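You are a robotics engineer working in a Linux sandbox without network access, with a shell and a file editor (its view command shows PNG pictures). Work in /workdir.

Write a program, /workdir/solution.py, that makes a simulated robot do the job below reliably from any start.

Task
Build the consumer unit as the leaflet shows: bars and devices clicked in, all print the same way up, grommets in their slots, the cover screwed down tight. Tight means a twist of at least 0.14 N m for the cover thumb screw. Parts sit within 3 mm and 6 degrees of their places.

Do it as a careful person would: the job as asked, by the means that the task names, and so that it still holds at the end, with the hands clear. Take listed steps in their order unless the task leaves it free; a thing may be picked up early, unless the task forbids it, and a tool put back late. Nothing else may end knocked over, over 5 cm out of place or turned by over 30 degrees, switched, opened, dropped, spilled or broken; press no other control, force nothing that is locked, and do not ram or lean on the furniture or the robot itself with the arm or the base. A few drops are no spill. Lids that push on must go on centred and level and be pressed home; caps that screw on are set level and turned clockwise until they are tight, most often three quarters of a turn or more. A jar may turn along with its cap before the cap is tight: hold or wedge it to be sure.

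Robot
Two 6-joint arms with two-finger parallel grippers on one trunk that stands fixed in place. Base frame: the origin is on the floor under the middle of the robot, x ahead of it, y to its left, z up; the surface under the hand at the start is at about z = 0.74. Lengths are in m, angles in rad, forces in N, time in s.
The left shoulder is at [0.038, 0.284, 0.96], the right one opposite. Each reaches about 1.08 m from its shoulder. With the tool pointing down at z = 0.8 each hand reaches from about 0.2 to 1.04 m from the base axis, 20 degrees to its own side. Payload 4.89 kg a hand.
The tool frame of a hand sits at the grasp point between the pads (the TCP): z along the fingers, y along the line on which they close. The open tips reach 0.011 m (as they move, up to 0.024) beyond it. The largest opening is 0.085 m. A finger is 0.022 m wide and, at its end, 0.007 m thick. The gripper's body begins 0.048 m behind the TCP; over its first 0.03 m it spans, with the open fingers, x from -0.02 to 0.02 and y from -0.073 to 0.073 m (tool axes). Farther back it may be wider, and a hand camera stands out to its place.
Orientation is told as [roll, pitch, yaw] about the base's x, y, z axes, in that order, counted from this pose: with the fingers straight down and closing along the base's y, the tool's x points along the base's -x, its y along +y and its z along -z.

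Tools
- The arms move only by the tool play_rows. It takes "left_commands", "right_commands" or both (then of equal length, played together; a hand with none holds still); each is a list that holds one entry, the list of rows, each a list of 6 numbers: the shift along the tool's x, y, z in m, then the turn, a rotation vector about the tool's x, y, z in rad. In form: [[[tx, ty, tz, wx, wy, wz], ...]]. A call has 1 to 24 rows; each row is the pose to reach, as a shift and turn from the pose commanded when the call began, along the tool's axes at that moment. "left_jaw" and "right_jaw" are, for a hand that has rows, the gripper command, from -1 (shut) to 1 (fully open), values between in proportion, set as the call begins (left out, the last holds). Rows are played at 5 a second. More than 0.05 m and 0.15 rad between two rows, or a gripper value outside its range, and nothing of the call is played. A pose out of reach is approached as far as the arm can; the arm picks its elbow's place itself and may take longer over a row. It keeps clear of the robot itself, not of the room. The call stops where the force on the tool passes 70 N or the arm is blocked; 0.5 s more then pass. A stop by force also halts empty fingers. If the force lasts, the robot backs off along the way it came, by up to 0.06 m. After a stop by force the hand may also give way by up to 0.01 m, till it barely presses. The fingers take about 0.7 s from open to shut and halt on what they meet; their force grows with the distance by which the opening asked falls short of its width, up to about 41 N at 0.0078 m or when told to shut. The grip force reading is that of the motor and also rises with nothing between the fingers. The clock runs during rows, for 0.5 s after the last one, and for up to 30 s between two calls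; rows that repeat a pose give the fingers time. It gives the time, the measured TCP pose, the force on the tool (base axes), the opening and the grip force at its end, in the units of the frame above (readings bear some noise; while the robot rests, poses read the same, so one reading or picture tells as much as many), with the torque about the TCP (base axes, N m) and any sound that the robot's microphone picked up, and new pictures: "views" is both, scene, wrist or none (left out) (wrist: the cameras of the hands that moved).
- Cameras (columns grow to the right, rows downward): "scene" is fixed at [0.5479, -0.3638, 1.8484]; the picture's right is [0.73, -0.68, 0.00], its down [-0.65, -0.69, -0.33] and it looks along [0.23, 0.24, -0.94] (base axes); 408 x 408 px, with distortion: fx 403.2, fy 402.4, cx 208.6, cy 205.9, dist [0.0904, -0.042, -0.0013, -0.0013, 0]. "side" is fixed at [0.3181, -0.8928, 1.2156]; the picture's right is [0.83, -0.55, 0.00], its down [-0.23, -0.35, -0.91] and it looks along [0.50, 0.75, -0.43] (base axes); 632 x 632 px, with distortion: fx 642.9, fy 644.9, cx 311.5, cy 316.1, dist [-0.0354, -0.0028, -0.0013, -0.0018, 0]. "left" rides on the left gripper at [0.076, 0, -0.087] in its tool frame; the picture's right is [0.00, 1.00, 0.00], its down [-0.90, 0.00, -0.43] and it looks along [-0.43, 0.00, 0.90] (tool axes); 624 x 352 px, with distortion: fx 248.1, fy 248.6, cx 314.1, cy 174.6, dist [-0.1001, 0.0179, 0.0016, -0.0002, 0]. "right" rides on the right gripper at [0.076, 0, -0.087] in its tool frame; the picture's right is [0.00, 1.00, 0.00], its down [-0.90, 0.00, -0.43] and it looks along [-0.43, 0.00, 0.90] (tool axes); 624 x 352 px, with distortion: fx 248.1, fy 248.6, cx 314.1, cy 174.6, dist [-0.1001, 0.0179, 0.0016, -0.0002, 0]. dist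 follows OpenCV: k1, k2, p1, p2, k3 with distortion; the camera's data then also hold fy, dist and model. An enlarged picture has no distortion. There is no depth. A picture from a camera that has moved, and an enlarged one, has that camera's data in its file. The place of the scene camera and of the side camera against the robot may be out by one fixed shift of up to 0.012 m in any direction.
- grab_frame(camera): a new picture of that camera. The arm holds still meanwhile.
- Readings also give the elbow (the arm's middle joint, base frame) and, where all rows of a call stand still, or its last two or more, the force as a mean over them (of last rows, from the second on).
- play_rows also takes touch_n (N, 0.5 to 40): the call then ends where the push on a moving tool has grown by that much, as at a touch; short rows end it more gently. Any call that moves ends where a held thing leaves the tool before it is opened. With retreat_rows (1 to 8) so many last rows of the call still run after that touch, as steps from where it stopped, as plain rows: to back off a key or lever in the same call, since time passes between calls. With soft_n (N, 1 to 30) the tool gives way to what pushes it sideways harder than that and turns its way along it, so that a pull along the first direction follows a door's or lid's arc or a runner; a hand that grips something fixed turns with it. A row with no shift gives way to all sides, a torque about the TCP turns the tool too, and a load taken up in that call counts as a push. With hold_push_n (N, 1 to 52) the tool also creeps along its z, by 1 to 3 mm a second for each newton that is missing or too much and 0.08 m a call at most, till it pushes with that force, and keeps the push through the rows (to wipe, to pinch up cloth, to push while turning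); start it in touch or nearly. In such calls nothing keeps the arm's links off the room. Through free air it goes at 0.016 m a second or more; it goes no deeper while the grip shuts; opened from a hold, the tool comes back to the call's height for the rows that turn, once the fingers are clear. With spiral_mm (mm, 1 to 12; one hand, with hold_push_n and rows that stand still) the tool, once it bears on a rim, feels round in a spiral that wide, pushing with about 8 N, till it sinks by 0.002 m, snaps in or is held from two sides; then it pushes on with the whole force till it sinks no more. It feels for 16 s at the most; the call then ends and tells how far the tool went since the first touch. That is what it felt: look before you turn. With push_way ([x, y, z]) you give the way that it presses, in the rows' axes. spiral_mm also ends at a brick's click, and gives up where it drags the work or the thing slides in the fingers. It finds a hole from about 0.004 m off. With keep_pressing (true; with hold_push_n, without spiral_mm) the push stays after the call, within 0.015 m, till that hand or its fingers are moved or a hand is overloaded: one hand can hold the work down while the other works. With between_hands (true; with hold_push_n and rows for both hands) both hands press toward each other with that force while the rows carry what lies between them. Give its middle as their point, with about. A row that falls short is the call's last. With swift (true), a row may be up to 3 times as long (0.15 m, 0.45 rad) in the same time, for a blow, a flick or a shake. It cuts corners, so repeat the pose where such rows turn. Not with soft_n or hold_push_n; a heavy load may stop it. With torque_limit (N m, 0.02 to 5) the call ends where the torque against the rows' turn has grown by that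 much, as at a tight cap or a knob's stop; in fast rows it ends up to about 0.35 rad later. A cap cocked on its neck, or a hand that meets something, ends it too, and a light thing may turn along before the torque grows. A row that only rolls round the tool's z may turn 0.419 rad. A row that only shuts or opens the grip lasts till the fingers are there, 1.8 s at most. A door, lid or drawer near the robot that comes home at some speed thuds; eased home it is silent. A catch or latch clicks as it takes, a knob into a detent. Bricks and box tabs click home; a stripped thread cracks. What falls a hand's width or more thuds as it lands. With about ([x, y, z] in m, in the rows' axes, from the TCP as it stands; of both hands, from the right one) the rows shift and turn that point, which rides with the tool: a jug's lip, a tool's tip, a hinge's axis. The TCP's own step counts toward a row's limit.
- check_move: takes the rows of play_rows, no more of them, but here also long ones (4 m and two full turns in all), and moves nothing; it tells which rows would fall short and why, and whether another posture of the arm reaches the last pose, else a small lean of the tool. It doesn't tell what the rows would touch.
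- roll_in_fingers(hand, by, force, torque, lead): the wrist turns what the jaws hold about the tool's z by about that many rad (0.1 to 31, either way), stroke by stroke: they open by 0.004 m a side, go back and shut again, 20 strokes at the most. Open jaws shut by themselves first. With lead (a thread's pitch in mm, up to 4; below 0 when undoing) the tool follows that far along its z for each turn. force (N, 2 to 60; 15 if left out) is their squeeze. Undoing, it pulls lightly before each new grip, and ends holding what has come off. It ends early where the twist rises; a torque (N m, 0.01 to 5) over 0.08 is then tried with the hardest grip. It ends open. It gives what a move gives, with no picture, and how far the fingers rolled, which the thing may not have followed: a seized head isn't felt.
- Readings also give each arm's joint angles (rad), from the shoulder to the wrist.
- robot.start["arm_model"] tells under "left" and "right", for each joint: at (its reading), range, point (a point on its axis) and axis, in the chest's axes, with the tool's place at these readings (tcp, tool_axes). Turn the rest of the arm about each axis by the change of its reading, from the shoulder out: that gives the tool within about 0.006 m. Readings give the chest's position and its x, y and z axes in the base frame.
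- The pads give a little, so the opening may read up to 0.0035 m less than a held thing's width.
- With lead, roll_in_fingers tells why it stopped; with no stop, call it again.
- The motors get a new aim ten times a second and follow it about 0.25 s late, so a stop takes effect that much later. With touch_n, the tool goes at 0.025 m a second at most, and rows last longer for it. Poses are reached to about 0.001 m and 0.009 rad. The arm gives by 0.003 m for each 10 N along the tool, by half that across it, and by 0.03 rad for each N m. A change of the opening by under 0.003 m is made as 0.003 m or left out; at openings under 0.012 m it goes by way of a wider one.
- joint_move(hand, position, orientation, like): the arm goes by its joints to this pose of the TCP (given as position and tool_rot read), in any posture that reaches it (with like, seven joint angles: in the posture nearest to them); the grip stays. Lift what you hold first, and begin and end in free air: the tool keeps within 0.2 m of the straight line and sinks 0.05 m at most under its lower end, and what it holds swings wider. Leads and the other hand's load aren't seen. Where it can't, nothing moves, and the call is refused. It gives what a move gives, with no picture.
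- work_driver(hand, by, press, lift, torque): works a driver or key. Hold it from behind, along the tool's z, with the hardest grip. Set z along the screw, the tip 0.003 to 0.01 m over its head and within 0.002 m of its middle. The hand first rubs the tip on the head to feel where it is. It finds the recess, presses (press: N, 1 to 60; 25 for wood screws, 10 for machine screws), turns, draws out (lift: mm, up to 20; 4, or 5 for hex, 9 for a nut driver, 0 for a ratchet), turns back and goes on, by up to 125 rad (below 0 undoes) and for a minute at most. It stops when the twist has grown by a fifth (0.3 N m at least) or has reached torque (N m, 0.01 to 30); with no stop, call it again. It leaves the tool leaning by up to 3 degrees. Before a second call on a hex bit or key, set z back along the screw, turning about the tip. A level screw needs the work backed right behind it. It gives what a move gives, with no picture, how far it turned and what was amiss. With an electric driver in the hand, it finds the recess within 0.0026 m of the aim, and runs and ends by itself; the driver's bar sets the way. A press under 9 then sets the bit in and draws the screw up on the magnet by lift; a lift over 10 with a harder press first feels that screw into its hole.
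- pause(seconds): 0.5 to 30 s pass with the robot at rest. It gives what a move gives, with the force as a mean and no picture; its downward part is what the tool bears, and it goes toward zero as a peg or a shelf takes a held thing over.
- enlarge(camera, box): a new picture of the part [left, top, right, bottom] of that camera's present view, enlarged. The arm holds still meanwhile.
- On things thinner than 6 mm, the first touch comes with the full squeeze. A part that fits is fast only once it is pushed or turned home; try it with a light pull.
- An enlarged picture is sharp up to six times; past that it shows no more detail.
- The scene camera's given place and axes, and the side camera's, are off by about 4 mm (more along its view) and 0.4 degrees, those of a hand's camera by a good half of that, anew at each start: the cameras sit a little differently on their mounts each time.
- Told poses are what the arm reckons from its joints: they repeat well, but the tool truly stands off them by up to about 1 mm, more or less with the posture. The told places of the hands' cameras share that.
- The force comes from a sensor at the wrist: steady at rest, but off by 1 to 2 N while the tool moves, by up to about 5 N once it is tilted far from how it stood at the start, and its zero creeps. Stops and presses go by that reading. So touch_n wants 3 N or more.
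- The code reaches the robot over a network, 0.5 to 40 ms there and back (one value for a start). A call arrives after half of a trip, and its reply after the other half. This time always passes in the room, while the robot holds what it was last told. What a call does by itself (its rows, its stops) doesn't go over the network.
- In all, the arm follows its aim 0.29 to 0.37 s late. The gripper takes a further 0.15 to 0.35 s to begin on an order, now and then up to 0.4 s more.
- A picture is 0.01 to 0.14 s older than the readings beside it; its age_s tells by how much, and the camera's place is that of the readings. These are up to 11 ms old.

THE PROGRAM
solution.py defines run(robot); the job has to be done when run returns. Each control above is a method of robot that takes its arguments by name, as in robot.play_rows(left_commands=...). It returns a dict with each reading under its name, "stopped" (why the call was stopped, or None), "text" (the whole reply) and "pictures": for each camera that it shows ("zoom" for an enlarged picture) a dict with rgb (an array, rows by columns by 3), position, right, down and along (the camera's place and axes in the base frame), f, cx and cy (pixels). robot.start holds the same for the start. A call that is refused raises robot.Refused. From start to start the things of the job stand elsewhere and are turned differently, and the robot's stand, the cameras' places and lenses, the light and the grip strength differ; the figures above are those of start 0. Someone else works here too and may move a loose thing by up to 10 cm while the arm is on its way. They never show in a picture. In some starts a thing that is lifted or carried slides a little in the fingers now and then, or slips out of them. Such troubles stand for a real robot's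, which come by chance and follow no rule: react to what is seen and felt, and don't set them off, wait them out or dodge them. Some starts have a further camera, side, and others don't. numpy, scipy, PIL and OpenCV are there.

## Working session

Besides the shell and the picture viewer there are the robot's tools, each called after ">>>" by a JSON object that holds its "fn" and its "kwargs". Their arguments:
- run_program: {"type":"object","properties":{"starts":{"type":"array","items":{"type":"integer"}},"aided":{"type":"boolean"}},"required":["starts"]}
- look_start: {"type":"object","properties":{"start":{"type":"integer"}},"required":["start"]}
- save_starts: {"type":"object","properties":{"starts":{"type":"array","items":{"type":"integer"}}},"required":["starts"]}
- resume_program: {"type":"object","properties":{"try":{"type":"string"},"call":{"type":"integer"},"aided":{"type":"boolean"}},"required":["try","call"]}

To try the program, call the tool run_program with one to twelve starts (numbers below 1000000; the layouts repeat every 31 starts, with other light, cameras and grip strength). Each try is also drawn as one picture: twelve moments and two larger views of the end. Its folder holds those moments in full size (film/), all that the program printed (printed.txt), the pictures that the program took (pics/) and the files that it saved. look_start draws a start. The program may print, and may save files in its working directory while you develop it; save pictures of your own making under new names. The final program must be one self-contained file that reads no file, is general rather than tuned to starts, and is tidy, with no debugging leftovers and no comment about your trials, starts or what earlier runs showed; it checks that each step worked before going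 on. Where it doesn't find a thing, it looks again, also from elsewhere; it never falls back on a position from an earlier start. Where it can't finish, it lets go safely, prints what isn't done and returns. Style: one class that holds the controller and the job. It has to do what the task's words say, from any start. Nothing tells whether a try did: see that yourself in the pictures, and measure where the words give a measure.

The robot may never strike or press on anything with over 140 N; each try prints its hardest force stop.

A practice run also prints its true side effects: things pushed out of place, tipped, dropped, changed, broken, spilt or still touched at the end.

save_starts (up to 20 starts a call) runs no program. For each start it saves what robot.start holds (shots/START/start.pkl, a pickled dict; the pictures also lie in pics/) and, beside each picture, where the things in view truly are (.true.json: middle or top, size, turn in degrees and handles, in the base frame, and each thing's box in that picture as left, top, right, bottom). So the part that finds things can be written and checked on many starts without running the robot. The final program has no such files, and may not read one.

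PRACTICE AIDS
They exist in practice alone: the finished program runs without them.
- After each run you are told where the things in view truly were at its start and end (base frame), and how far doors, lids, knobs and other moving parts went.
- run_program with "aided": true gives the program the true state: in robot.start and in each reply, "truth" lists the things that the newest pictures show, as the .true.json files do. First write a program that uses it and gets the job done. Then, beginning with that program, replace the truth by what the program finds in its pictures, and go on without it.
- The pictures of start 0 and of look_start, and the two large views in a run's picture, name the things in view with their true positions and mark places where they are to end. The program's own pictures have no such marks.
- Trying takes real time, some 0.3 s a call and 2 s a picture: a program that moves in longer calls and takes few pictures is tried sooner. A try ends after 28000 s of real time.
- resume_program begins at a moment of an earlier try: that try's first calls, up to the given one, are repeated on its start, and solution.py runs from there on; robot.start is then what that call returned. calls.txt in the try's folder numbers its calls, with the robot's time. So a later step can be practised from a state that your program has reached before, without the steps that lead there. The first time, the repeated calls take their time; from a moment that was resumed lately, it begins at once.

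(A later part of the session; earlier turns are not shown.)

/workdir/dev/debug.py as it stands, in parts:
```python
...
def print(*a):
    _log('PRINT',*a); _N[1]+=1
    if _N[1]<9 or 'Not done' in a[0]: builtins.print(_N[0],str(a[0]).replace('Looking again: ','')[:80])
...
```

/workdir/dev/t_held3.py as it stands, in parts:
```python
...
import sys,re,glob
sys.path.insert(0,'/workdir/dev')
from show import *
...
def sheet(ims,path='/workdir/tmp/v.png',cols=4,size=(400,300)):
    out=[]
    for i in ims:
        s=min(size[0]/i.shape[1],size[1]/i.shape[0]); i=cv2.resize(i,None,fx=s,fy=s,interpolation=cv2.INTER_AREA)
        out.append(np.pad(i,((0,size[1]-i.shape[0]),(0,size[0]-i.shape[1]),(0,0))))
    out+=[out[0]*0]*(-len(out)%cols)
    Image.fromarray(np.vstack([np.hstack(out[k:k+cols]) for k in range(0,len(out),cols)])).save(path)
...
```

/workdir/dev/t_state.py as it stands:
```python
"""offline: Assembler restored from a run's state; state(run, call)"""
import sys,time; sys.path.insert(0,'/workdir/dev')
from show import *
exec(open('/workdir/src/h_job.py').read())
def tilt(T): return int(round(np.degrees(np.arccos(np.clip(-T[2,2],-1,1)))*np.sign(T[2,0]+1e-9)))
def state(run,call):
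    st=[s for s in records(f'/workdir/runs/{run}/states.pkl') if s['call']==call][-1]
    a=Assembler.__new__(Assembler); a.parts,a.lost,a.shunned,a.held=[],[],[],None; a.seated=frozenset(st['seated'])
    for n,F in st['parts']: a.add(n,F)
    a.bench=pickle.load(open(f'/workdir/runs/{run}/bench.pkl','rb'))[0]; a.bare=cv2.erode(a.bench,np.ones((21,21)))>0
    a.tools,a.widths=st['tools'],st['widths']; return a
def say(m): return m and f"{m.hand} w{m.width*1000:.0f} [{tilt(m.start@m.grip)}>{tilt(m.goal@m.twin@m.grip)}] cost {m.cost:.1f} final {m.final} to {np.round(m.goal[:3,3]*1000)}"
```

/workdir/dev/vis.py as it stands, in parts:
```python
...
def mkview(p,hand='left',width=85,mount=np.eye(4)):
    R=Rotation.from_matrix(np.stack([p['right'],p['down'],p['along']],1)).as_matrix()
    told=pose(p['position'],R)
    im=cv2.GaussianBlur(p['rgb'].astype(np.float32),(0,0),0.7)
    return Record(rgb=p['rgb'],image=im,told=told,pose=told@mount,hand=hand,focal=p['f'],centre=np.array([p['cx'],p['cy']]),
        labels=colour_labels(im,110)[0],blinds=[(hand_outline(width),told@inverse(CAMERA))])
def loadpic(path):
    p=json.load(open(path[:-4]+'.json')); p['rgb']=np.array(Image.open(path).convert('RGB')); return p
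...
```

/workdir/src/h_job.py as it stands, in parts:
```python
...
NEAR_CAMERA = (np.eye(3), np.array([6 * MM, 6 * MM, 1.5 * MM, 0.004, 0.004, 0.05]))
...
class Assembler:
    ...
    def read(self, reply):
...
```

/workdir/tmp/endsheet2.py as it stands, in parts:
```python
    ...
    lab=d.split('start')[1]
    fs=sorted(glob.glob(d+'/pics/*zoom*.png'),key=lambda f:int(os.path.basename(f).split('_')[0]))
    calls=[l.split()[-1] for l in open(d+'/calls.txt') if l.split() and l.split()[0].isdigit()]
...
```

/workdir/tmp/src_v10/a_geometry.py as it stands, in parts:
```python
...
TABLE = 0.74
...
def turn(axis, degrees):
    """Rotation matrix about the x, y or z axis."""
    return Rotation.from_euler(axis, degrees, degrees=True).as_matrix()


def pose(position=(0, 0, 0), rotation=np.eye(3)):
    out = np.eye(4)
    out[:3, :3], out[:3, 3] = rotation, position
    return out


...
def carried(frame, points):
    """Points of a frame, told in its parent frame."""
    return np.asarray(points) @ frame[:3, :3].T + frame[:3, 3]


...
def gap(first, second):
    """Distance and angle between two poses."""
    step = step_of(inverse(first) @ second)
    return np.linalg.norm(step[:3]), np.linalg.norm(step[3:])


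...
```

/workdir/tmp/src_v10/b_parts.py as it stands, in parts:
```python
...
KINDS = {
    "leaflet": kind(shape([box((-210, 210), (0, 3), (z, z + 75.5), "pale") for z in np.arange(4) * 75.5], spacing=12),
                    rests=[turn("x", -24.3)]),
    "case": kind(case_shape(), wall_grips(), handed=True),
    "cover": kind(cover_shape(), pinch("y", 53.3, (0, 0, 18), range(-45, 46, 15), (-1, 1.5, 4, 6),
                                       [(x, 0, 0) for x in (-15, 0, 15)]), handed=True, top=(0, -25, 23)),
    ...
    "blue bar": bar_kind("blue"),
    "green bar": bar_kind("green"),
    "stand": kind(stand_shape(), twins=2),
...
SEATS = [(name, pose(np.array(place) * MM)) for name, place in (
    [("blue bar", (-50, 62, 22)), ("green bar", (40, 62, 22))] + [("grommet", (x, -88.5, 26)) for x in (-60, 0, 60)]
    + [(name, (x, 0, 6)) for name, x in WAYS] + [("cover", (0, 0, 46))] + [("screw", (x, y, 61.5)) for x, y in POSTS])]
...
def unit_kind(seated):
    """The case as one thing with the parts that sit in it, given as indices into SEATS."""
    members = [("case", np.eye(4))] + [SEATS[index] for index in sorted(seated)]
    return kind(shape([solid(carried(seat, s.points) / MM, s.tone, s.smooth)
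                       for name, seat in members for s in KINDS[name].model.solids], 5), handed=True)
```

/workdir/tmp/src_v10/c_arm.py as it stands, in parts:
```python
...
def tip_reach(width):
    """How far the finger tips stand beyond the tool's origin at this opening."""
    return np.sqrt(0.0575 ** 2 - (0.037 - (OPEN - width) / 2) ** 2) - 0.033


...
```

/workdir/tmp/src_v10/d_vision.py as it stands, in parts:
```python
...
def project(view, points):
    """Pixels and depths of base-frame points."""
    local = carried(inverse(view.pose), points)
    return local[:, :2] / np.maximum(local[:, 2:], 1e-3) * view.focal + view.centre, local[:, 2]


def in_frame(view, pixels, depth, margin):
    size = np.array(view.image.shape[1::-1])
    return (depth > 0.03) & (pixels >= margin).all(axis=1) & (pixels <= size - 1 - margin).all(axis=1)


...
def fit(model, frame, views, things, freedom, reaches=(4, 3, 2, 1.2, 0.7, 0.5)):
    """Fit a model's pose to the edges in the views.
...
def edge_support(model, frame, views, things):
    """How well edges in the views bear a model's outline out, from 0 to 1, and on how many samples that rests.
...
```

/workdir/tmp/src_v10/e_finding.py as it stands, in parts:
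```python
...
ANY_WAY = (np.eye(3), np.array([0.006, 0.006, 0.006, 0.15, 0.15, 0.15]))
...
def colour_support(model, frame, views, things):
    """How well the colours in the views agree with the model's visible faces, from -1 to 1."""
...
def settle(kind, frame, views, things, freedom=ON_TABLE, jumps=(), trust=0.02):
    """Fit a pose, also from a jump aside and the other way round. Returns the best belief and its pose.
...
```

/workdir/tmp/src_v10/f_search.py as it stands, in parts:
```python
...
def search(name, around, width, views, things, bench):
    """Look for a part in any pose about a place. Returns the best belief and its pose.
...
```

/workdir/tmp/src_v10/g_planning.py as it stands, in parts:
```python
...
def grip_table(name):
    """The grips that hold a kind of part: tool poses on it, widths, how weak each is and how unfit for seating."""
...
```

View /workdir/tmp/v.png

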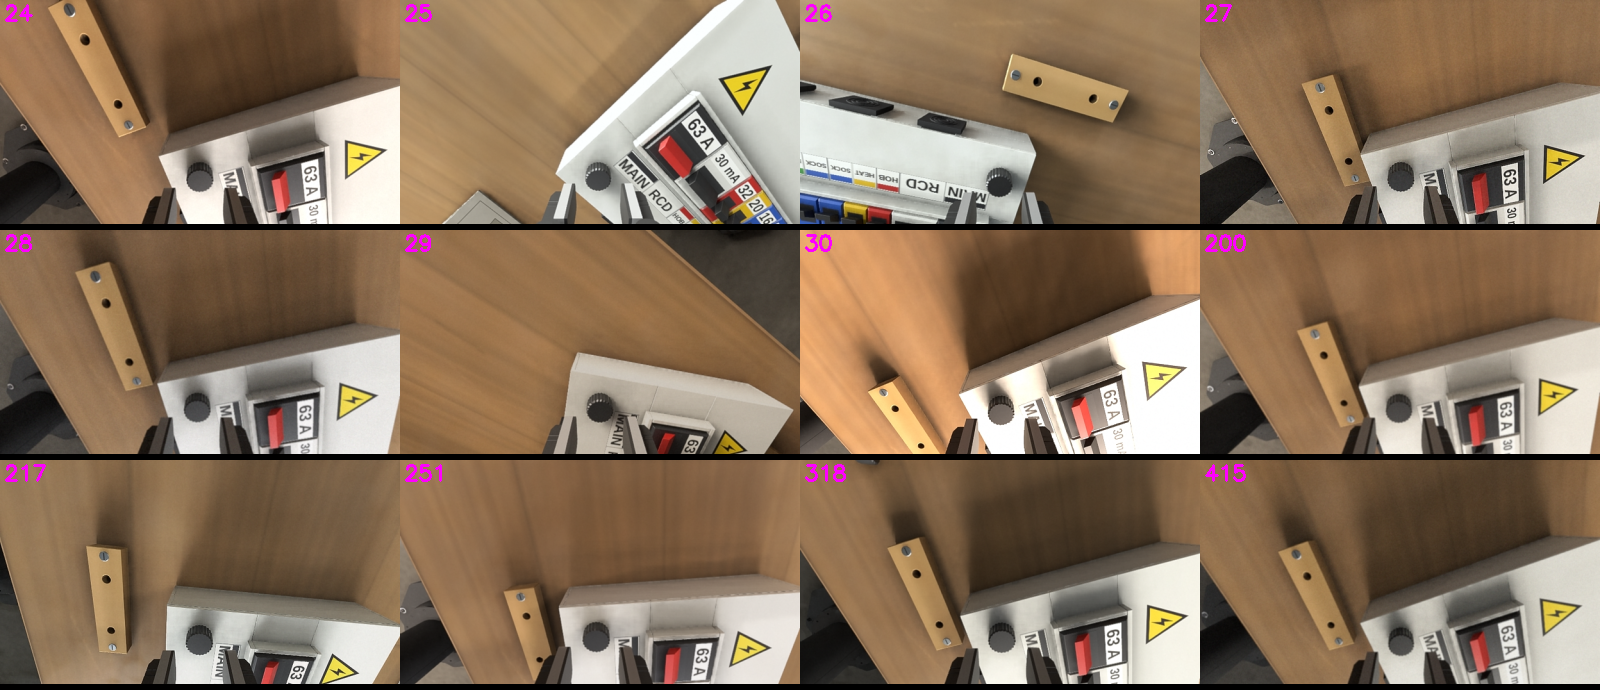

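View /workdir/tmp/v1.png

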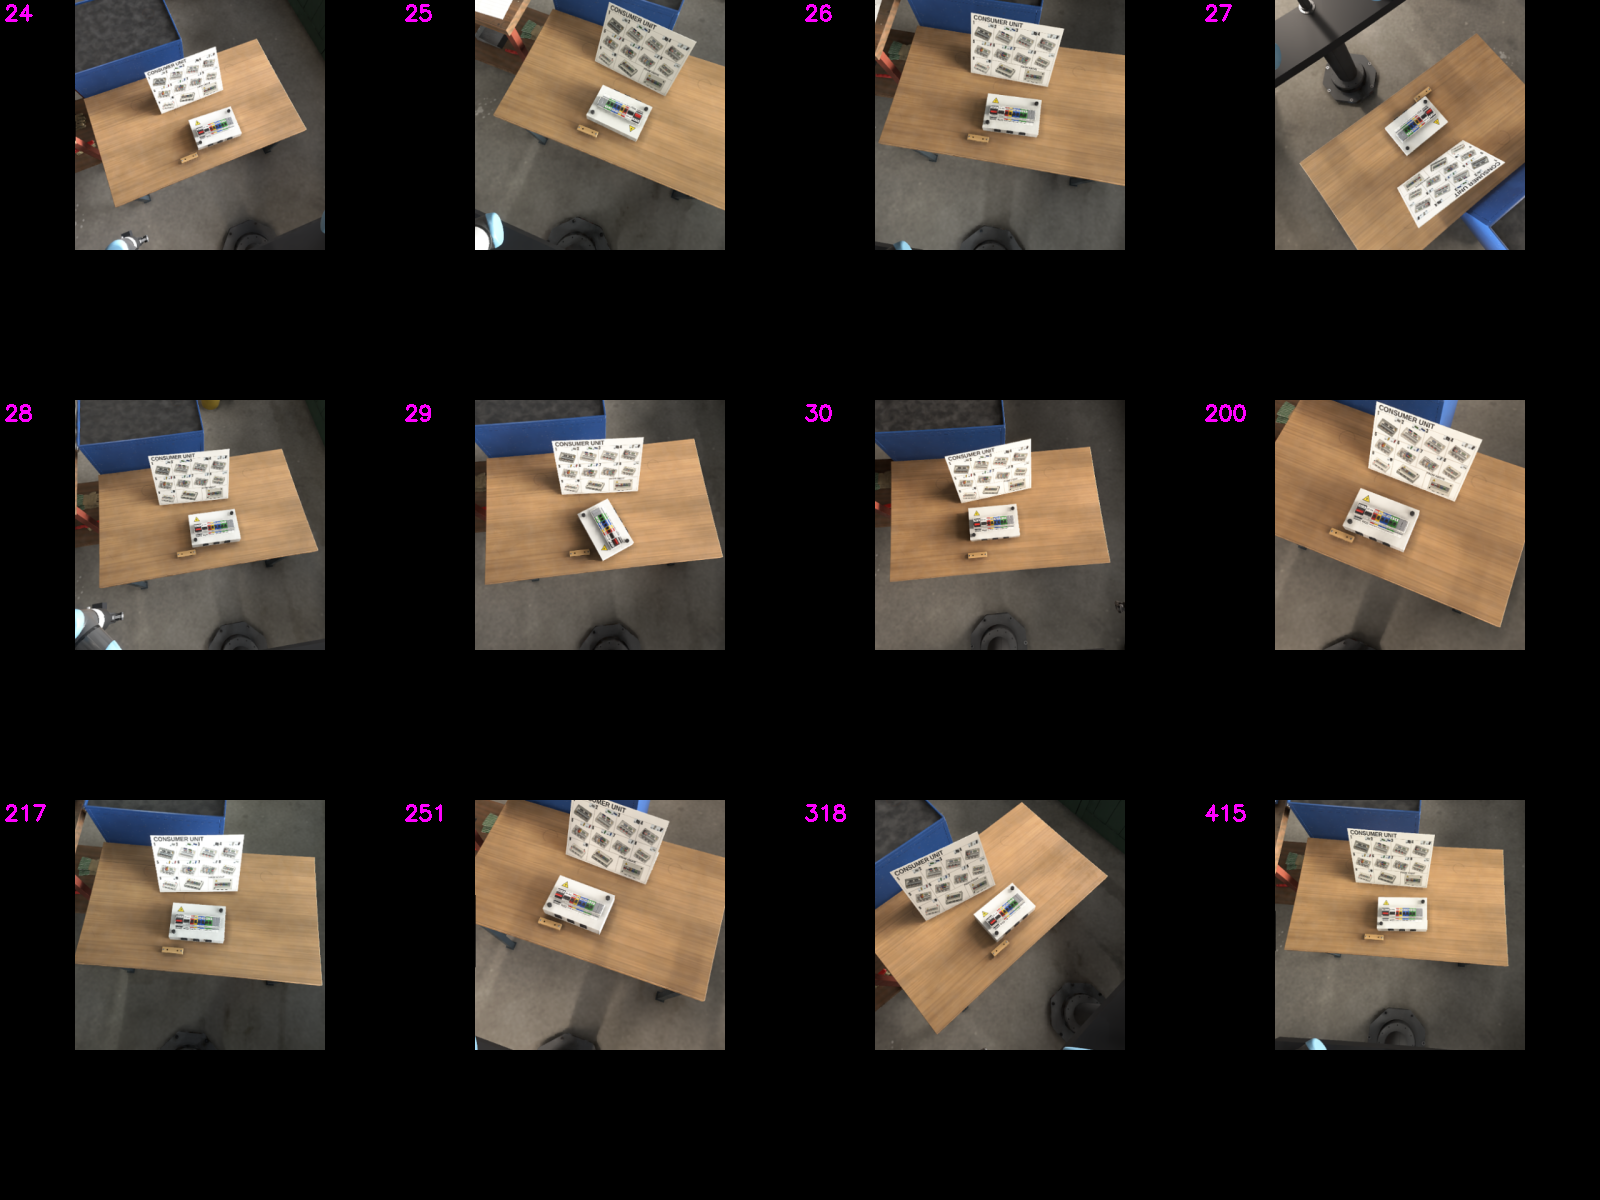

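```bash
cd /workdir && cat > dev/t_green.py <<'EOF'
from t_state import *
from t_held3 import sheet
CASE={24:(.917,.065,-93),25:(.82,.044,86),26:(.869,.018,-88),27:(.856,.093,-88),28:(.855,.115,-91),29:(.782,-.037,21),30:(.852,-.05,-89),200:(.85,.08,-90),217:(.846,-.007,-90),251:(.853,.14,-93),318:(.85,.08,-90),415:(.846,.016,-87)}
ims=[]; model=KINDS['green bar'].model; seat=SEATS[1][1]
for s,(x,y,yaw) in CASE.items():
    C=pose((x,y,TABLE),turn('z',yaw)); d=f'/workdir/runs/027_start{s}'
    fs=sorted(glob.glob(d+'/pics/*zoom*.png'),key=lambda f:int(os.path.basename(f).split('_')[0]))
    unit_m=unit_kind(frozenset(range(13))-{1}).model
    for n in range(len(fs)-12,20,-1):
        v=mkview(loadpic(fs[n]),width=45)
        px,dep=project(v,carried(C@seat,model.corners))
        if not in_frame(v,px,dep,2).all() or dep.mean()>0.3: continue
        if colour_support(model,C@seat,[v],[(unit_m,C)])<0.2: continue
        F=fit(unit_m,C,[v],[],NEAR_CAMERA,(6,4,3,2,1.2,0.7))
        if edge_support(unit_m,F,[v],[])[0]<0.55: continue
        b,G=settle(KINDS['green bar'],F@seat,[v],[(unit_m,F)],ANY_WAY)
        if b<0.55: continue
        c=pose(model.centre); dd,aa=gap(F@seat@c,G@c)
        print(s,'picture',n,'of',len(fs),'belief',round(b,2),'off',round(dd*1000,1),'mm',round(np.degrees(aa),1),'deg')
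        im=np.ascontiguousarray(v.rgb); cv2.putText(im,str(s),(4,30),0,1,(255,0,255),2); ims.append(im); break
    else: print(s,'none')
sheet(ims,size=(400,260))
EOF
cd dev && python3 t_green.py; cd ..; cat > tmp/mont.py <<'EOF'
import sys; sys.path.insert(0,'/workdir/dev')
from t_held3 import *
d='/workdir/runs/'+sys.argv[1]; fs=sorted(glob.glob(d+'/pics/*zoom*.png'),key=lambda f:int(os.path.basename(f).split('_')[0]))
ims=[]
for n in map(int,sys.argv[3:]):
    im=np.array(Image.open(fs[n]).convert('RGB')); cv2.putText(im,str(n),(4,30),0,1,(255,0,255),2); ims.append(im)
sheet(ims,path='/workdir/tmp/'+sys.argv[2],size=(400,260))
EOF
for s in 217 29; do echo; echo $s; awk '$4=="enlarge"{n++; printf "%d:%d ", n-1,$1} $4=="roll_in_fingers"{printf "ROLL "}' runs/027_start$s/calls.txt | tr ' ' '\n' | tail -$([ $s = 29 ] && echo 150 || echo 62) | tr '\n' ' '; done
```

```text
24 picture 111 of 137 belief 0.67 off 1.1 mm 0.9 deg
25 picture 113 of 154 belief 0.65 off 1.9 mm 2.2 deg
26 picture 122 of 148 belief 0.62 off 0.6 mm 0.5 deg
27 picture 108 of 134 belief 0.72 off 0.6 mm 1.8 deg
28 picture 98 of 144 belief 0.73 off 1.9 mm 2.0 deg
29 picture 116 of 252 belief 0.55 off 0.2 mm 0.4 deg
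30 picture 136 of 162 belief 0.62 off 0.3 mm 0.7 deg
200 picture 105 of 131 belief 0.67 off 0.4 mm 1.9 deg
217 picture 98 of 151 belief 0.67 off 0.7 mm 0.9 deg
251 picture 102 of 134 belief 0.66 off 0.3 mm 0.5 deg
318 picture 143 of 169 belief 0.69 off 0.2 mm 0.6 deg
415 picture 162 of 188 belief 0.63 off 0.5 mm 1.2 deg

217
95:433 96:441 97:444 98:453 99:455 100:458 101:465 102:468 103:477 104:479 105:481 106:484 107:493 108:495 109:497 110:499 111:501 112:503 113:505 114:508 115:510 116:512 117:514 118:516 119:518 120:520 121:522 122:525 123:533 124:541 125:544 126:551 127:554 128:557 129:563 130:566 131:574 132:577 133:580 134:583 135:591 136:594 137:602 138:604 ROLL 139:609 ROLL 140:614 ROLL 141:619 142:623 143:626 144:633 145:636 146:643 147:645 ROLL 148:650 ROLL 149:656 ROLL 150:662 
29
108:457 109:459 110:462 111:468 112:476 113:479 114:485 115:488 116:496 117:498 118:501 119:509 120:517 121:520 122:527 123:535 124:538 125:544 126:547 127:556 128:558 129:561 130:564 131:571 132:574 133:582 134:585 135:588 136:591 137:598 138:601 139:609 140:611 141:613 142:615 143:617 144:619 145:621 146:624 147:626 148:628 149:630 150:632 151:634 152:636 153:645 154:647 ROLL 155:652 ROLL 156:658 ROLL 157:664 158:668 159:671 160:682 161:684 162:686 163:688 164:690 165:692 166:694 167:697 168:699 169:701 170:703 171:705 172:707 173:709 174:712 175:715 176:723 177:725 178:727 179:729 180:731 181:733 182:735 183:738 184:740 185:742 186:744 187:746 188:748 189:750 190:753 191:756 192:764 193:766 194:768 195:770 196:772 197:774 198:776 199:779 200:781 201:783 202:785 203:787 204:789 205:791 206:794 207:797 208:808 209:810 210:812 211:814 212:816 213:818 214:820 215:823 216:825 217:827 218:829 219:831 220:834 221:836 222:839 223:842 224:849 225:857 226:860 227:867 228:870 229:878 230:880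 231:882 232:884 233:886 234:888 235:890 236:893 237:895 238:897 239:899 240:901 241:903 242:905 243:908 244:911 245:918 246:921 247:929 248:931 ROLL 249:936 ROLL 250:941 ROLL 251:946 
```

View /workdir/tmp/v.png

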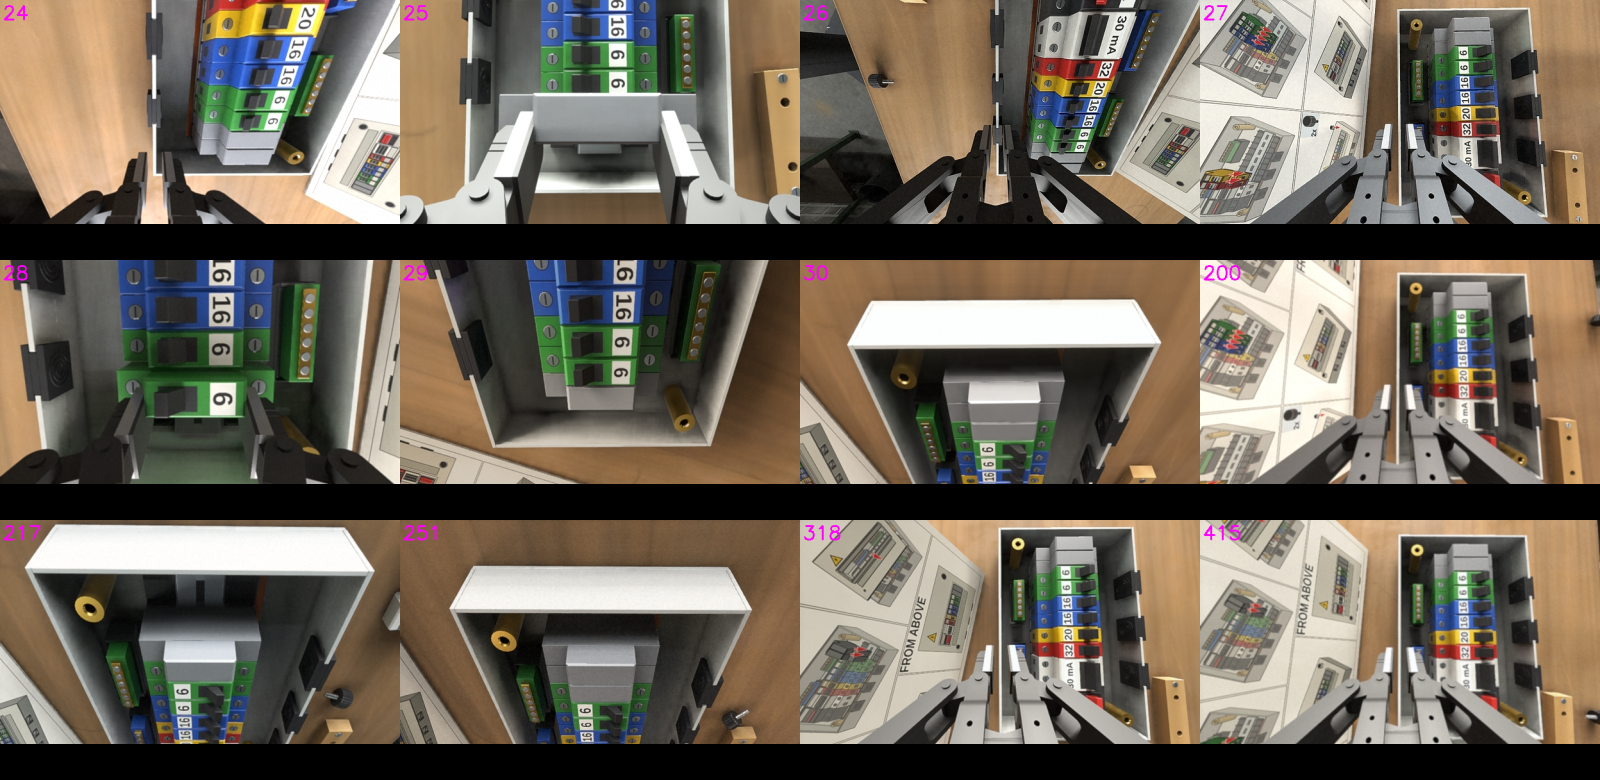

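```bash
cd /workdir && python3 tmp/mont.py 027_start217 v1.png 105 106 121 122 123 124 125 126 && python3 tmp/mont.py 027_start29 v.png 135 136 137 138 158 159 174 175 190 191 206 207 222 223 224 225 226 227 228 243 244 245 246 247
```

```text
(no output)
```

View /workdir/tmp/v1.png

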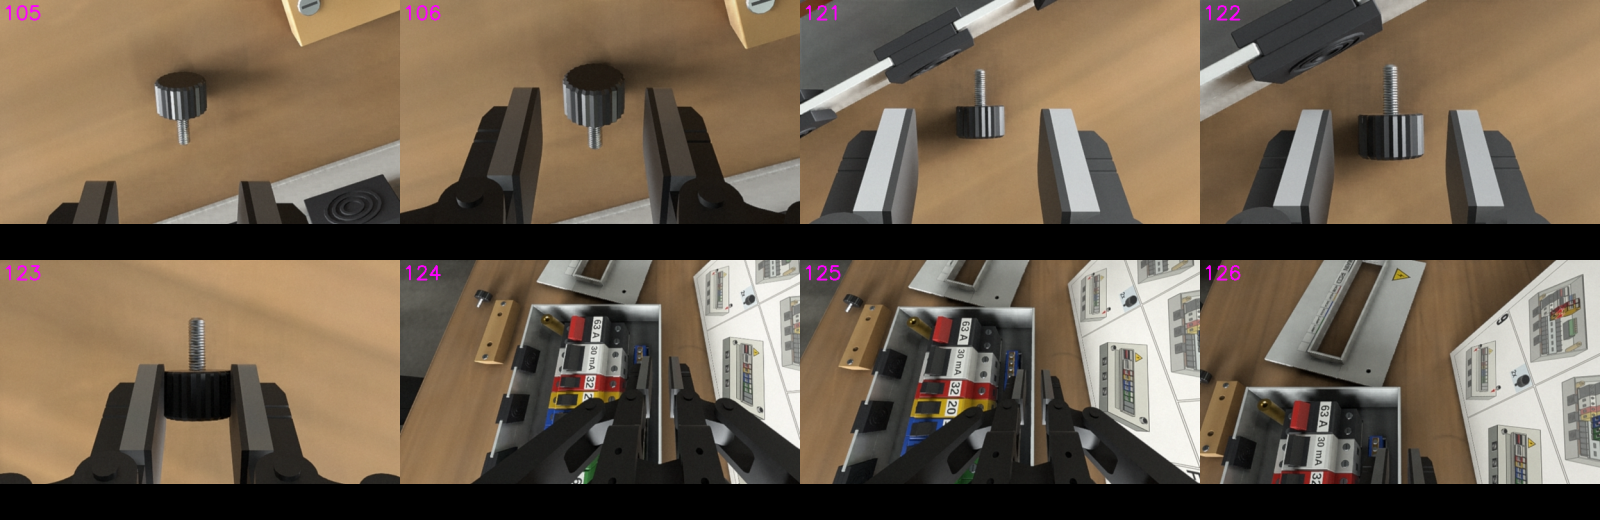

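View /workdir/tmp/v.png

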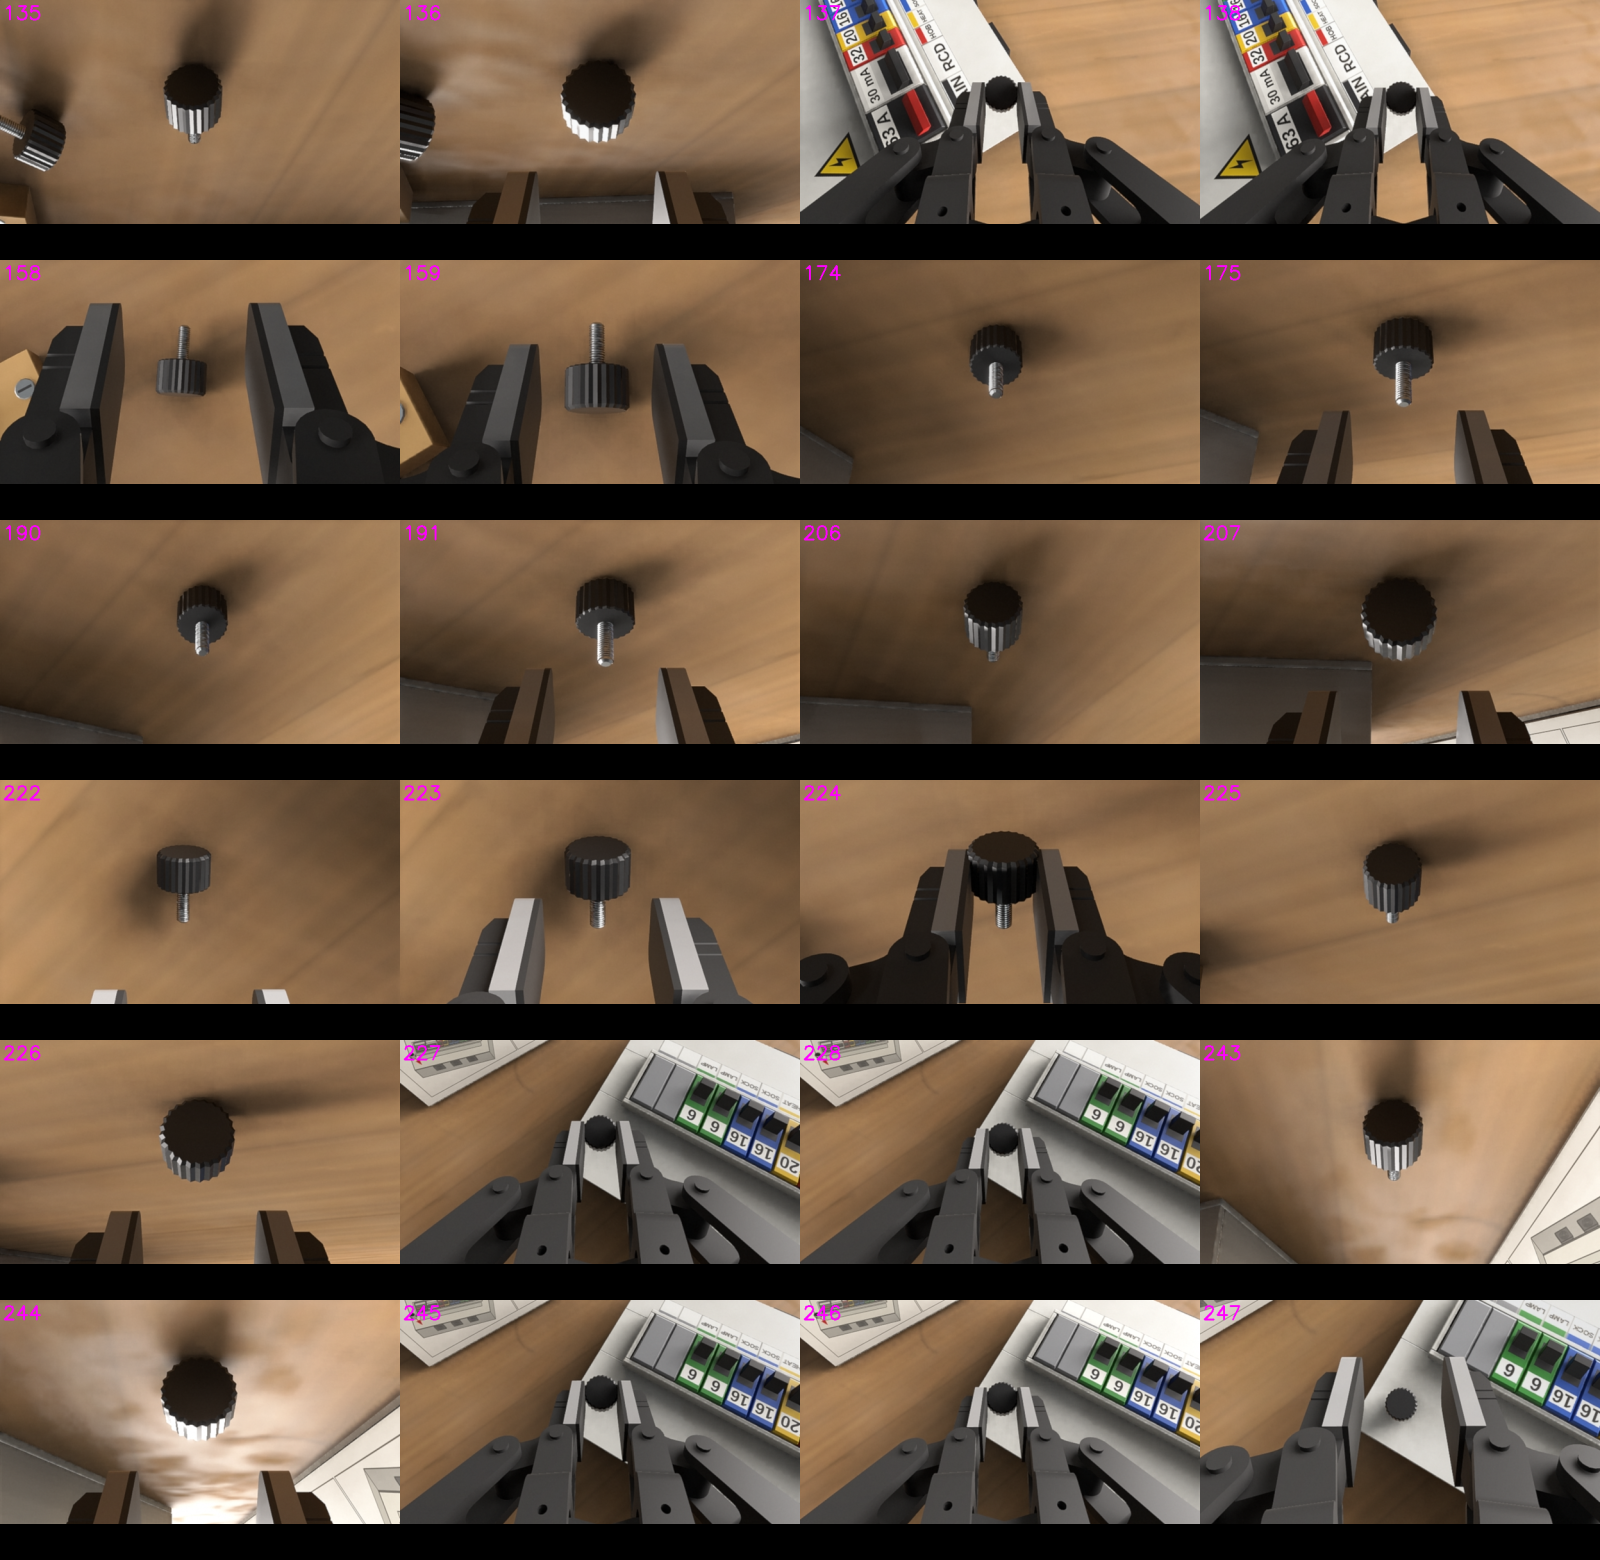

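```bash
cd /workdir && python3 - <<'EOF'
import glob,re,collections
st=collections.defaultdict(collections.Counter)
for f in sorted(glob.glob('/workdir/runs/0[12][0-9]_*/log.txt')):
    if int(f.split('/')[-2][:3])<18: continue
    L=open(f).read().splitlines()
    for i,l in enumerate(L):
        m=re.search(r'move screw (\w+) w (\d+) tilt (\S+) > (\S+) cost (\S+) (final)? ?from \[(.*?)\] tip \[(.*)\]',l)
        if not m: continue
        out='ok'
        for k in L[i+1:]:
            if ' == ' in k: break
            if 'grasp False' in k: out='replan'; break
            if 'PRINT' in k: out=k.split('again: ')[-1][:34]; break
        x,y,z=map(float,m[8].split())
        st[(m[2],m[3],m[4],bool(m[6]),round((x*x+y*y)**.5,1),z)][out]+=1
for k,v in sorted(st.items(),key=lambda kv:-sum(kv[1].values())): print(k,dict(v))
EOF
cat > dev/t_sg.py <<'EOF'
from t_state import *
g=grip_table('screw')
for T,w,k,u in zip(g.tools,g.widths,g.weakness,g.unfit):
    tip=carried(T,[0,0,tip_reach(w)])*1000; a=np.degrees(np.arctan2(-T[0,2],-T[2,2]))
    if T[1,1]>0 or w>0.021: print(round(w*1000),'angle',round(a),'tip',tip.round(1),'weak',round(k,1),'unfit',round(u,1))
EOF
cd dev; python3 t_sg.py
```

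```text
('20', '-45', '45', True, 1.1, 7.1) {'ok': 63, 'the screw slipped in the fingers.': 37, 'the screw is not where it was.': 4, 'the fingers did not get hold of th': 1}
('28', '30', '0', False, 7.8, -0.8) {'replan': 20, 'ok': 1}
('20', '0', '0', False, 2.0, 6.0) {'ok': 17, 'the screw slipped in the fingers.': 2}
('20', '0', '0', False, 6.0, -1.0) {'ok': 14}
('20', '45', '-45', True, 1.1, 7.1) {'ok': 9, 'the screw slipped in the fingers.': 5}
('20', '0', '0', False, 6.0, 13.0) {'ok': 12, ' 824   1491 PRINT Not done: the co': 1}
('20', '-30', '60', False, 5.0, 5.3) {'ok': 7, 'the fingers did not get hold of th': 4, 'replan': 1, 'the screw slipped in the fingers.': 1}
('20', '15', '15', False, 3.4, 6.9) {'ok': 7}
('20', '-45', '45', True, 0.0, 6.0) {'ok': 4, 'the screw slipped in the fingers.': 1}
('20', '45', '-45', True, 0.0, 6.0) {'ok': 3, 'the screw slipped in the fingers.': 2}
('20', '-45', '45', False, 0.4, 2.6) {'ok': 4, 'replan': 1}
('28', '0', '0', False, 7.8, -0.8) {'ok': 3}
('20', '-44', '45', False, 0.4, 2.6) {'ok': 3}
('20', '-8', '0', False, 2.0, 6.0) {'the fingers met something on their': 3}
('20', '45', '45', False, 0.4, 2.6) {'ok': 2}
('28', '45', '0', False, 7.8, -0.8) {'ok': 2}
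('20', '8', '0', False, 3.5, 6.0) {'the fingers met something on their': 2}
('20', '0', '0', False, 3.5, -1.0) {'ok': 1}
('28', '0', '0', False, 5.0, -0.8) {'ok': 1}
('28', '68', '0', False, 7.8, -0.8) {'ok': 1}
('20', '15', '15', False, 3.7, 8.0) {'ok': 1}
('20', '-15', '30', True, 1.0, 4.3) {'the fingers did not get hold of th': 1}
('20', '30', '30', False, 1.3, 5.2) {'ok': 1}
('20', '-12', '60', True, 1.3, 6.8) {'the screw is not where it was.': 1}
('20', '-47', '45', True, 1.1, 7.1) {'the screw slipped in the fingers.': 1}
('20', '-15', '-15', False, 7.3, 8.0) {'ok': 1}
('20', '-15', '-15', False, 1.9, 6.5) {'the fingers met something on their': 1}
('20', '-18', '-15', False, 1.9, 5.5) {'the fingers met something on their': 1}
('20', '19', '15', False, 0.0, 6.0) {'the fingers met something on their': 1}
('20', '15', '15', False, 1.9, 6.5) {'the fingers met something on their': 1}
('20', '-22', '0', False, 0.0, 6.0) {'the fingers met something on their': 1}
('20', '29', '30', False, 0.0, 6.0) {'the fingers met something on their': 1}
('28', '8', '0', False, 7.8, -0.8) {'ok': 1}
('20', '-46', '45', True, 1.1, 7.1) {'ok': 1}
('20', '-48', '45', True, 1.1, 7.1) {'the screw slipped in the fingers.': 1}
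('20', '-15', '-15', False, 0.0, 6.0) {'ok': 1}
('20', '-25', '60', False, 5.0, 5.3) {'the fingers did not get hold of th': 1}
('20', '-15', '-15', False, 3.4, 6.9) {'ok': 1}
('20', '0', '0', False, 6.0, -5.0) {'ok': 1}
('28', '21', '0', False, 5.0, -0.8) {'ok': 1}
('20', '46', '30', True, 1.0, 4.3) {'the fingers did not get hold of th': 1}
('20', '28', '15', True, 0.9, 2.6) {'the screw is not where it was.': 1}
('20', '-31', '60', True, 0.0, 6.0) {'ok': 1}
('20', '-43', '45', True, 1.1, 7.1) {'ok': 1}
('20', '15', '15', False, 3.4, 5.1) {'ok': 1}
('20', '0', '0', False, 3.5, -5.0) {'ok': 1}
('20', '-44', '45', True, 1.1, 7.1) {'ok': 1}
('20', '-29', '60', True, 0.0, 6.0) {'ok': 1}
20 angle 0 tip [0.  0.  7.5] weak 8.9 unfit 0.0
20 angle 0 tip [0. 0. 6.] weak 6.1 unfit 0.0
20 angle 0 tip [0. 0. 4.] weak 4.0 unfit 0.0
20 angle 0 tip [0.  0.  2.5] weak 2.8 unfit 0.0
20 angle 15 tip [0.4 0.  7.4] weak 6.1 unfit 0.0
20 angle 15 tip [0. 0. 6.] weak 4.5 unfit 0.0
20 angle 15 tip [-0.5  0.   4.1] weak 3.1 unfit 0.0
20 angle 15 tip [-0.9  0.   2.6] weak 2.6 unfit 0.0
20 angle 30 tip [0.8 0.  7.3] weak 7.3 unfit 0.0
20 angle 30 tip [0. 0. 6.] weak 4.5 unfit 0.0
20 angle 30 tip [-1.   0.   4.3] weak 2.8 unfit 0.0
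20 angle 30 tip [-1.7  0.   3. ] weak 2.3 unfit 0.0
20 angle 45 tip [1.1 0.  7.1] weak 6.1 unfit 0.0
20 angle 45 tip [0. 0. 6.] weak 6.1 unfit 0.0
20 angle 45 tip [-1.4  0.   4.6] weak 3.5 unfit 0.0
20 angle 45 tip [-2.5  0.   3.5] weak 2.2 unfit 0.0
20 angle 60 tip [1.3 0.  6.8] weak 8.9 unfit 0.0
20 angle 60 tip [0. 0. 6.] weak 5.2 unfit 0.0
20 angle 60 tip [-1.7  0.   5. ] weak 2.6 unfit 0.0
20 angle 60 tip [-3.   0.   4.2] weak 2.2 unfit 0.0
20 angle 75 tip [1.4 0.  6.4] weak 9.0 unfit 0.1
20 angle 75 tip [0. 0. 6.] weak 5.2 unfit 0.0
20 angle 75 tip [-1.9  0.   5.5] weak 2.6 unfit 0.0
20 angle 75 tip [-3.4  0.   5.1] weak 1.8 unfit 0.0
20 angle 90 tip [1.5 0.  6. ] weak 9.0 unfit 0.1
20 angle 90 tip [0. 0. 6.] weak 3.5 unfit 0.1
20 angle 90 tip [-2.  0.  6.] weak 1.8 unfit 0.0
20 angle 90 tip [-3.5  0.   6. ] weak 2.2 unfit 0.0
20 angle 105 tip [1.4 0.  5.6] weak 9.0 unfit 0.1
20 angle 105 tip [0. 0. 6.] weak 6.1 unfit 0.0
20 angle 105 tip [-1.9  0.   6.5] weak 2.6 unfit 0.0
20 angle 105 tip [-3.4  0.   6.9] weak 1.8 unfit 0.0
20 angle 120 tip [1.3 0.  5.2] weak 9.0 unfit 0.1
20 angle 120 tip [0. 0. 6.] weak 5.2 unfit 0.0
20 angle 120 tip [-1.7  0.   7. ] weak 2.6 unfit 0.0
20 angle 120 tip [-3.   0.   7.7] weak 2.0 unfit 0.0
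20 angle 135 tip [1.1 0.  4.9] weak 9.0 unfit 0.0
20 angle 135 tip [0. 0. 6.] weak 7.3 unfit 0.0
20 angle 135 tip [-1.4  0.   7.4] weak 4.0 unfit 0.0
20 angle 135 tip [-2.5  0.   8.5] weak 2.0 unfit 0.0
20 angle 150 tip [0.8 0.  4.7] weak 7.3 unfit 0.0
20 angle 150 tip [0. 0. 6.] weak 5.2 unfit 0.0
20 angle 150 tip [-1.   0.   7.7] weak 3.1 unfit 0.0
20 angle 150 tip [-1.7  0.   9. ] weak 2.3 unfit 0.0
20 angle 165 tip [0.4 0.  4.6] weak 7.3 unfit 0.0
20 angle 165 tip [0. 0. 6.] weak 4.5 unfit 0.0
20 angle 165 tip [-0.5  0.   7.9] weak 3.1 unfit 0.0
20 angle 165 tip [-0.9  0.   9.4] weak 2.6 unfit 0.0
20 angle 180 tip [0.  0.  4.5] weak 9.0 unfit 0.0
20 angle 180 tip [0. 0. 6.] weak 6.1 unfit 0.0
20 angle 180 tip [-0.  0.  8.] weak 4.0 unfit 0.0
20 angle 180 tip [-0.   0.   9.5] weak 2.8 unfit 0.0
20 angle 90 tip [-3.5  0.  -5. ] weak 6.1 unfit 0.0
20 angle 90 tip [-3.5  0.  -1. ] weak 2.8 unfit 0.0
20 angle 90 tip [-3.5  0.  13. ] weak 2.8 unfit 0.0
20 angle 90 tip [-3.5  0.  17. ] weak 6.1 unfit 0.0
20 angle 90 tip [-6.  0. -5.] weak 4.0 unfit 0.0
20 angle 90 tip [-6.  0. -1.] weak 1.8 unfit 0.0
20 angle 90 tip [-6.  0. 13.] weak 1.8 unfit 0.0
20 angle 90 tip [-6.  0. 17.] weak 4.0 unfit 0.0
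20 angle 135 tip [0.4 0.  2.6] weak 9.0 unfit 0.0
20 angle 150 tip [-6.   0.   5.3] weak 3.1 unfit 0.0
20 angle 150 tip [-3.   0.   5.3] weak 4.0 unfit 0.0
20 angle 150 tip [5.  0.  5.3] weak 9.0 unfit 0.0
20 angle 150 tip [-7.5  0.   7.9] weak 1.7 unfit 0.0
20 angle 150 tip [-4.5  0.   7.9] weak 2.2 unfit 0.0
20 angle 150 tip [3.5 0.  7.9] weak 5.2 unfit 0.0
20 angle 150 tip [6.5 0.  7.9] weak 9.0 unfit 0.0
20 angle 165 tip [-6.5  0.   5.1] weak 4.5 unfit 0.0
20 angle 165 tip [-3.5  0.   5.1] weak 4.5 unfit 0.0
20 angle 165 tip [4.5 0.  5.1] weak 8.9 unfit 0.0
20 angle 165 tip [7.5 0.  5.1] weak 9.0 unfit 0.0
20 angle 165 tip [-7.3  0.   8. ] weak 2.3 unfit 0.0
20 angle 165 tip [-4.3  0.   8. ] weak 3.1 unfit 0.0
20 angle 165 tip [3.7 0.  8. ] weak 4.0 unfit 0.0
20 angle 165 tip [6.7 0.  8. ] weak 5.2 unfit 0.0
20 angle 180 tip [-7.  0.  5.] weak 4.0 unfit 0.0
20 angle 180 tip [-4.  0.  5.] weak 7.3 unfit 0.0
20 angle 180 tip [4. 0. 5.] weak 9.0 unfit 0.0
20 angle 180 tip [7. 0. 5.] weak 7.3 unfit 0.0
20 angle 180 tip [-7.  0.  8.] weak 2.6 unfit 0.0
20 angle 180 tip [-4.  0.  8.] weak 4.0 unfit 0.0
20 angle 180 tip [4. 0. 8.] weak 4.0 unfit 0.0
20 angle 180 tip [7. 0. 8.] weak 2.6 unfit 0.0
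28 angle 0 tip [-6.   5.  -0.8] weak 9.0 unfit 0.0
28 angle 0 tip [ 0.   5.  -0.8] weak 9.0 unfit 0.0
28 angle 0 tip [ 6.   5.  -0.8] weak 9.0 unfit 0.0
28 angle 0 tip [-6.   7.  -0.8] weak 9.0 unfit 0.0
28 angle 0 tip [ 0.   7.  -0.8] weak 9.0 unfit 0.0
28 angle 0 tip [ 6.   7.  -0.8] weak 9.0 unfit 0.0
28 angle 0 tip [-6.   5.  -0.8] weak 9.0 unfit 0.0
28 angle 0 tip [ 0.   5.  -0.8] weak 9.0 unfit 0.0
28 angle 0 tip [ 6.   5.  -0.8] weak 9.0 unfit 0.0
28 angle 0 tip [-6.   7.  -0.8] weak 9.0 unfit 0.0
28 angle 0 tip [ 0.   7.  -0.8] weak 9.0 unfit 0.0
28 angle 0 tip [ 6.   7.  -0.8] weak 9.0 unfit 0.0
```

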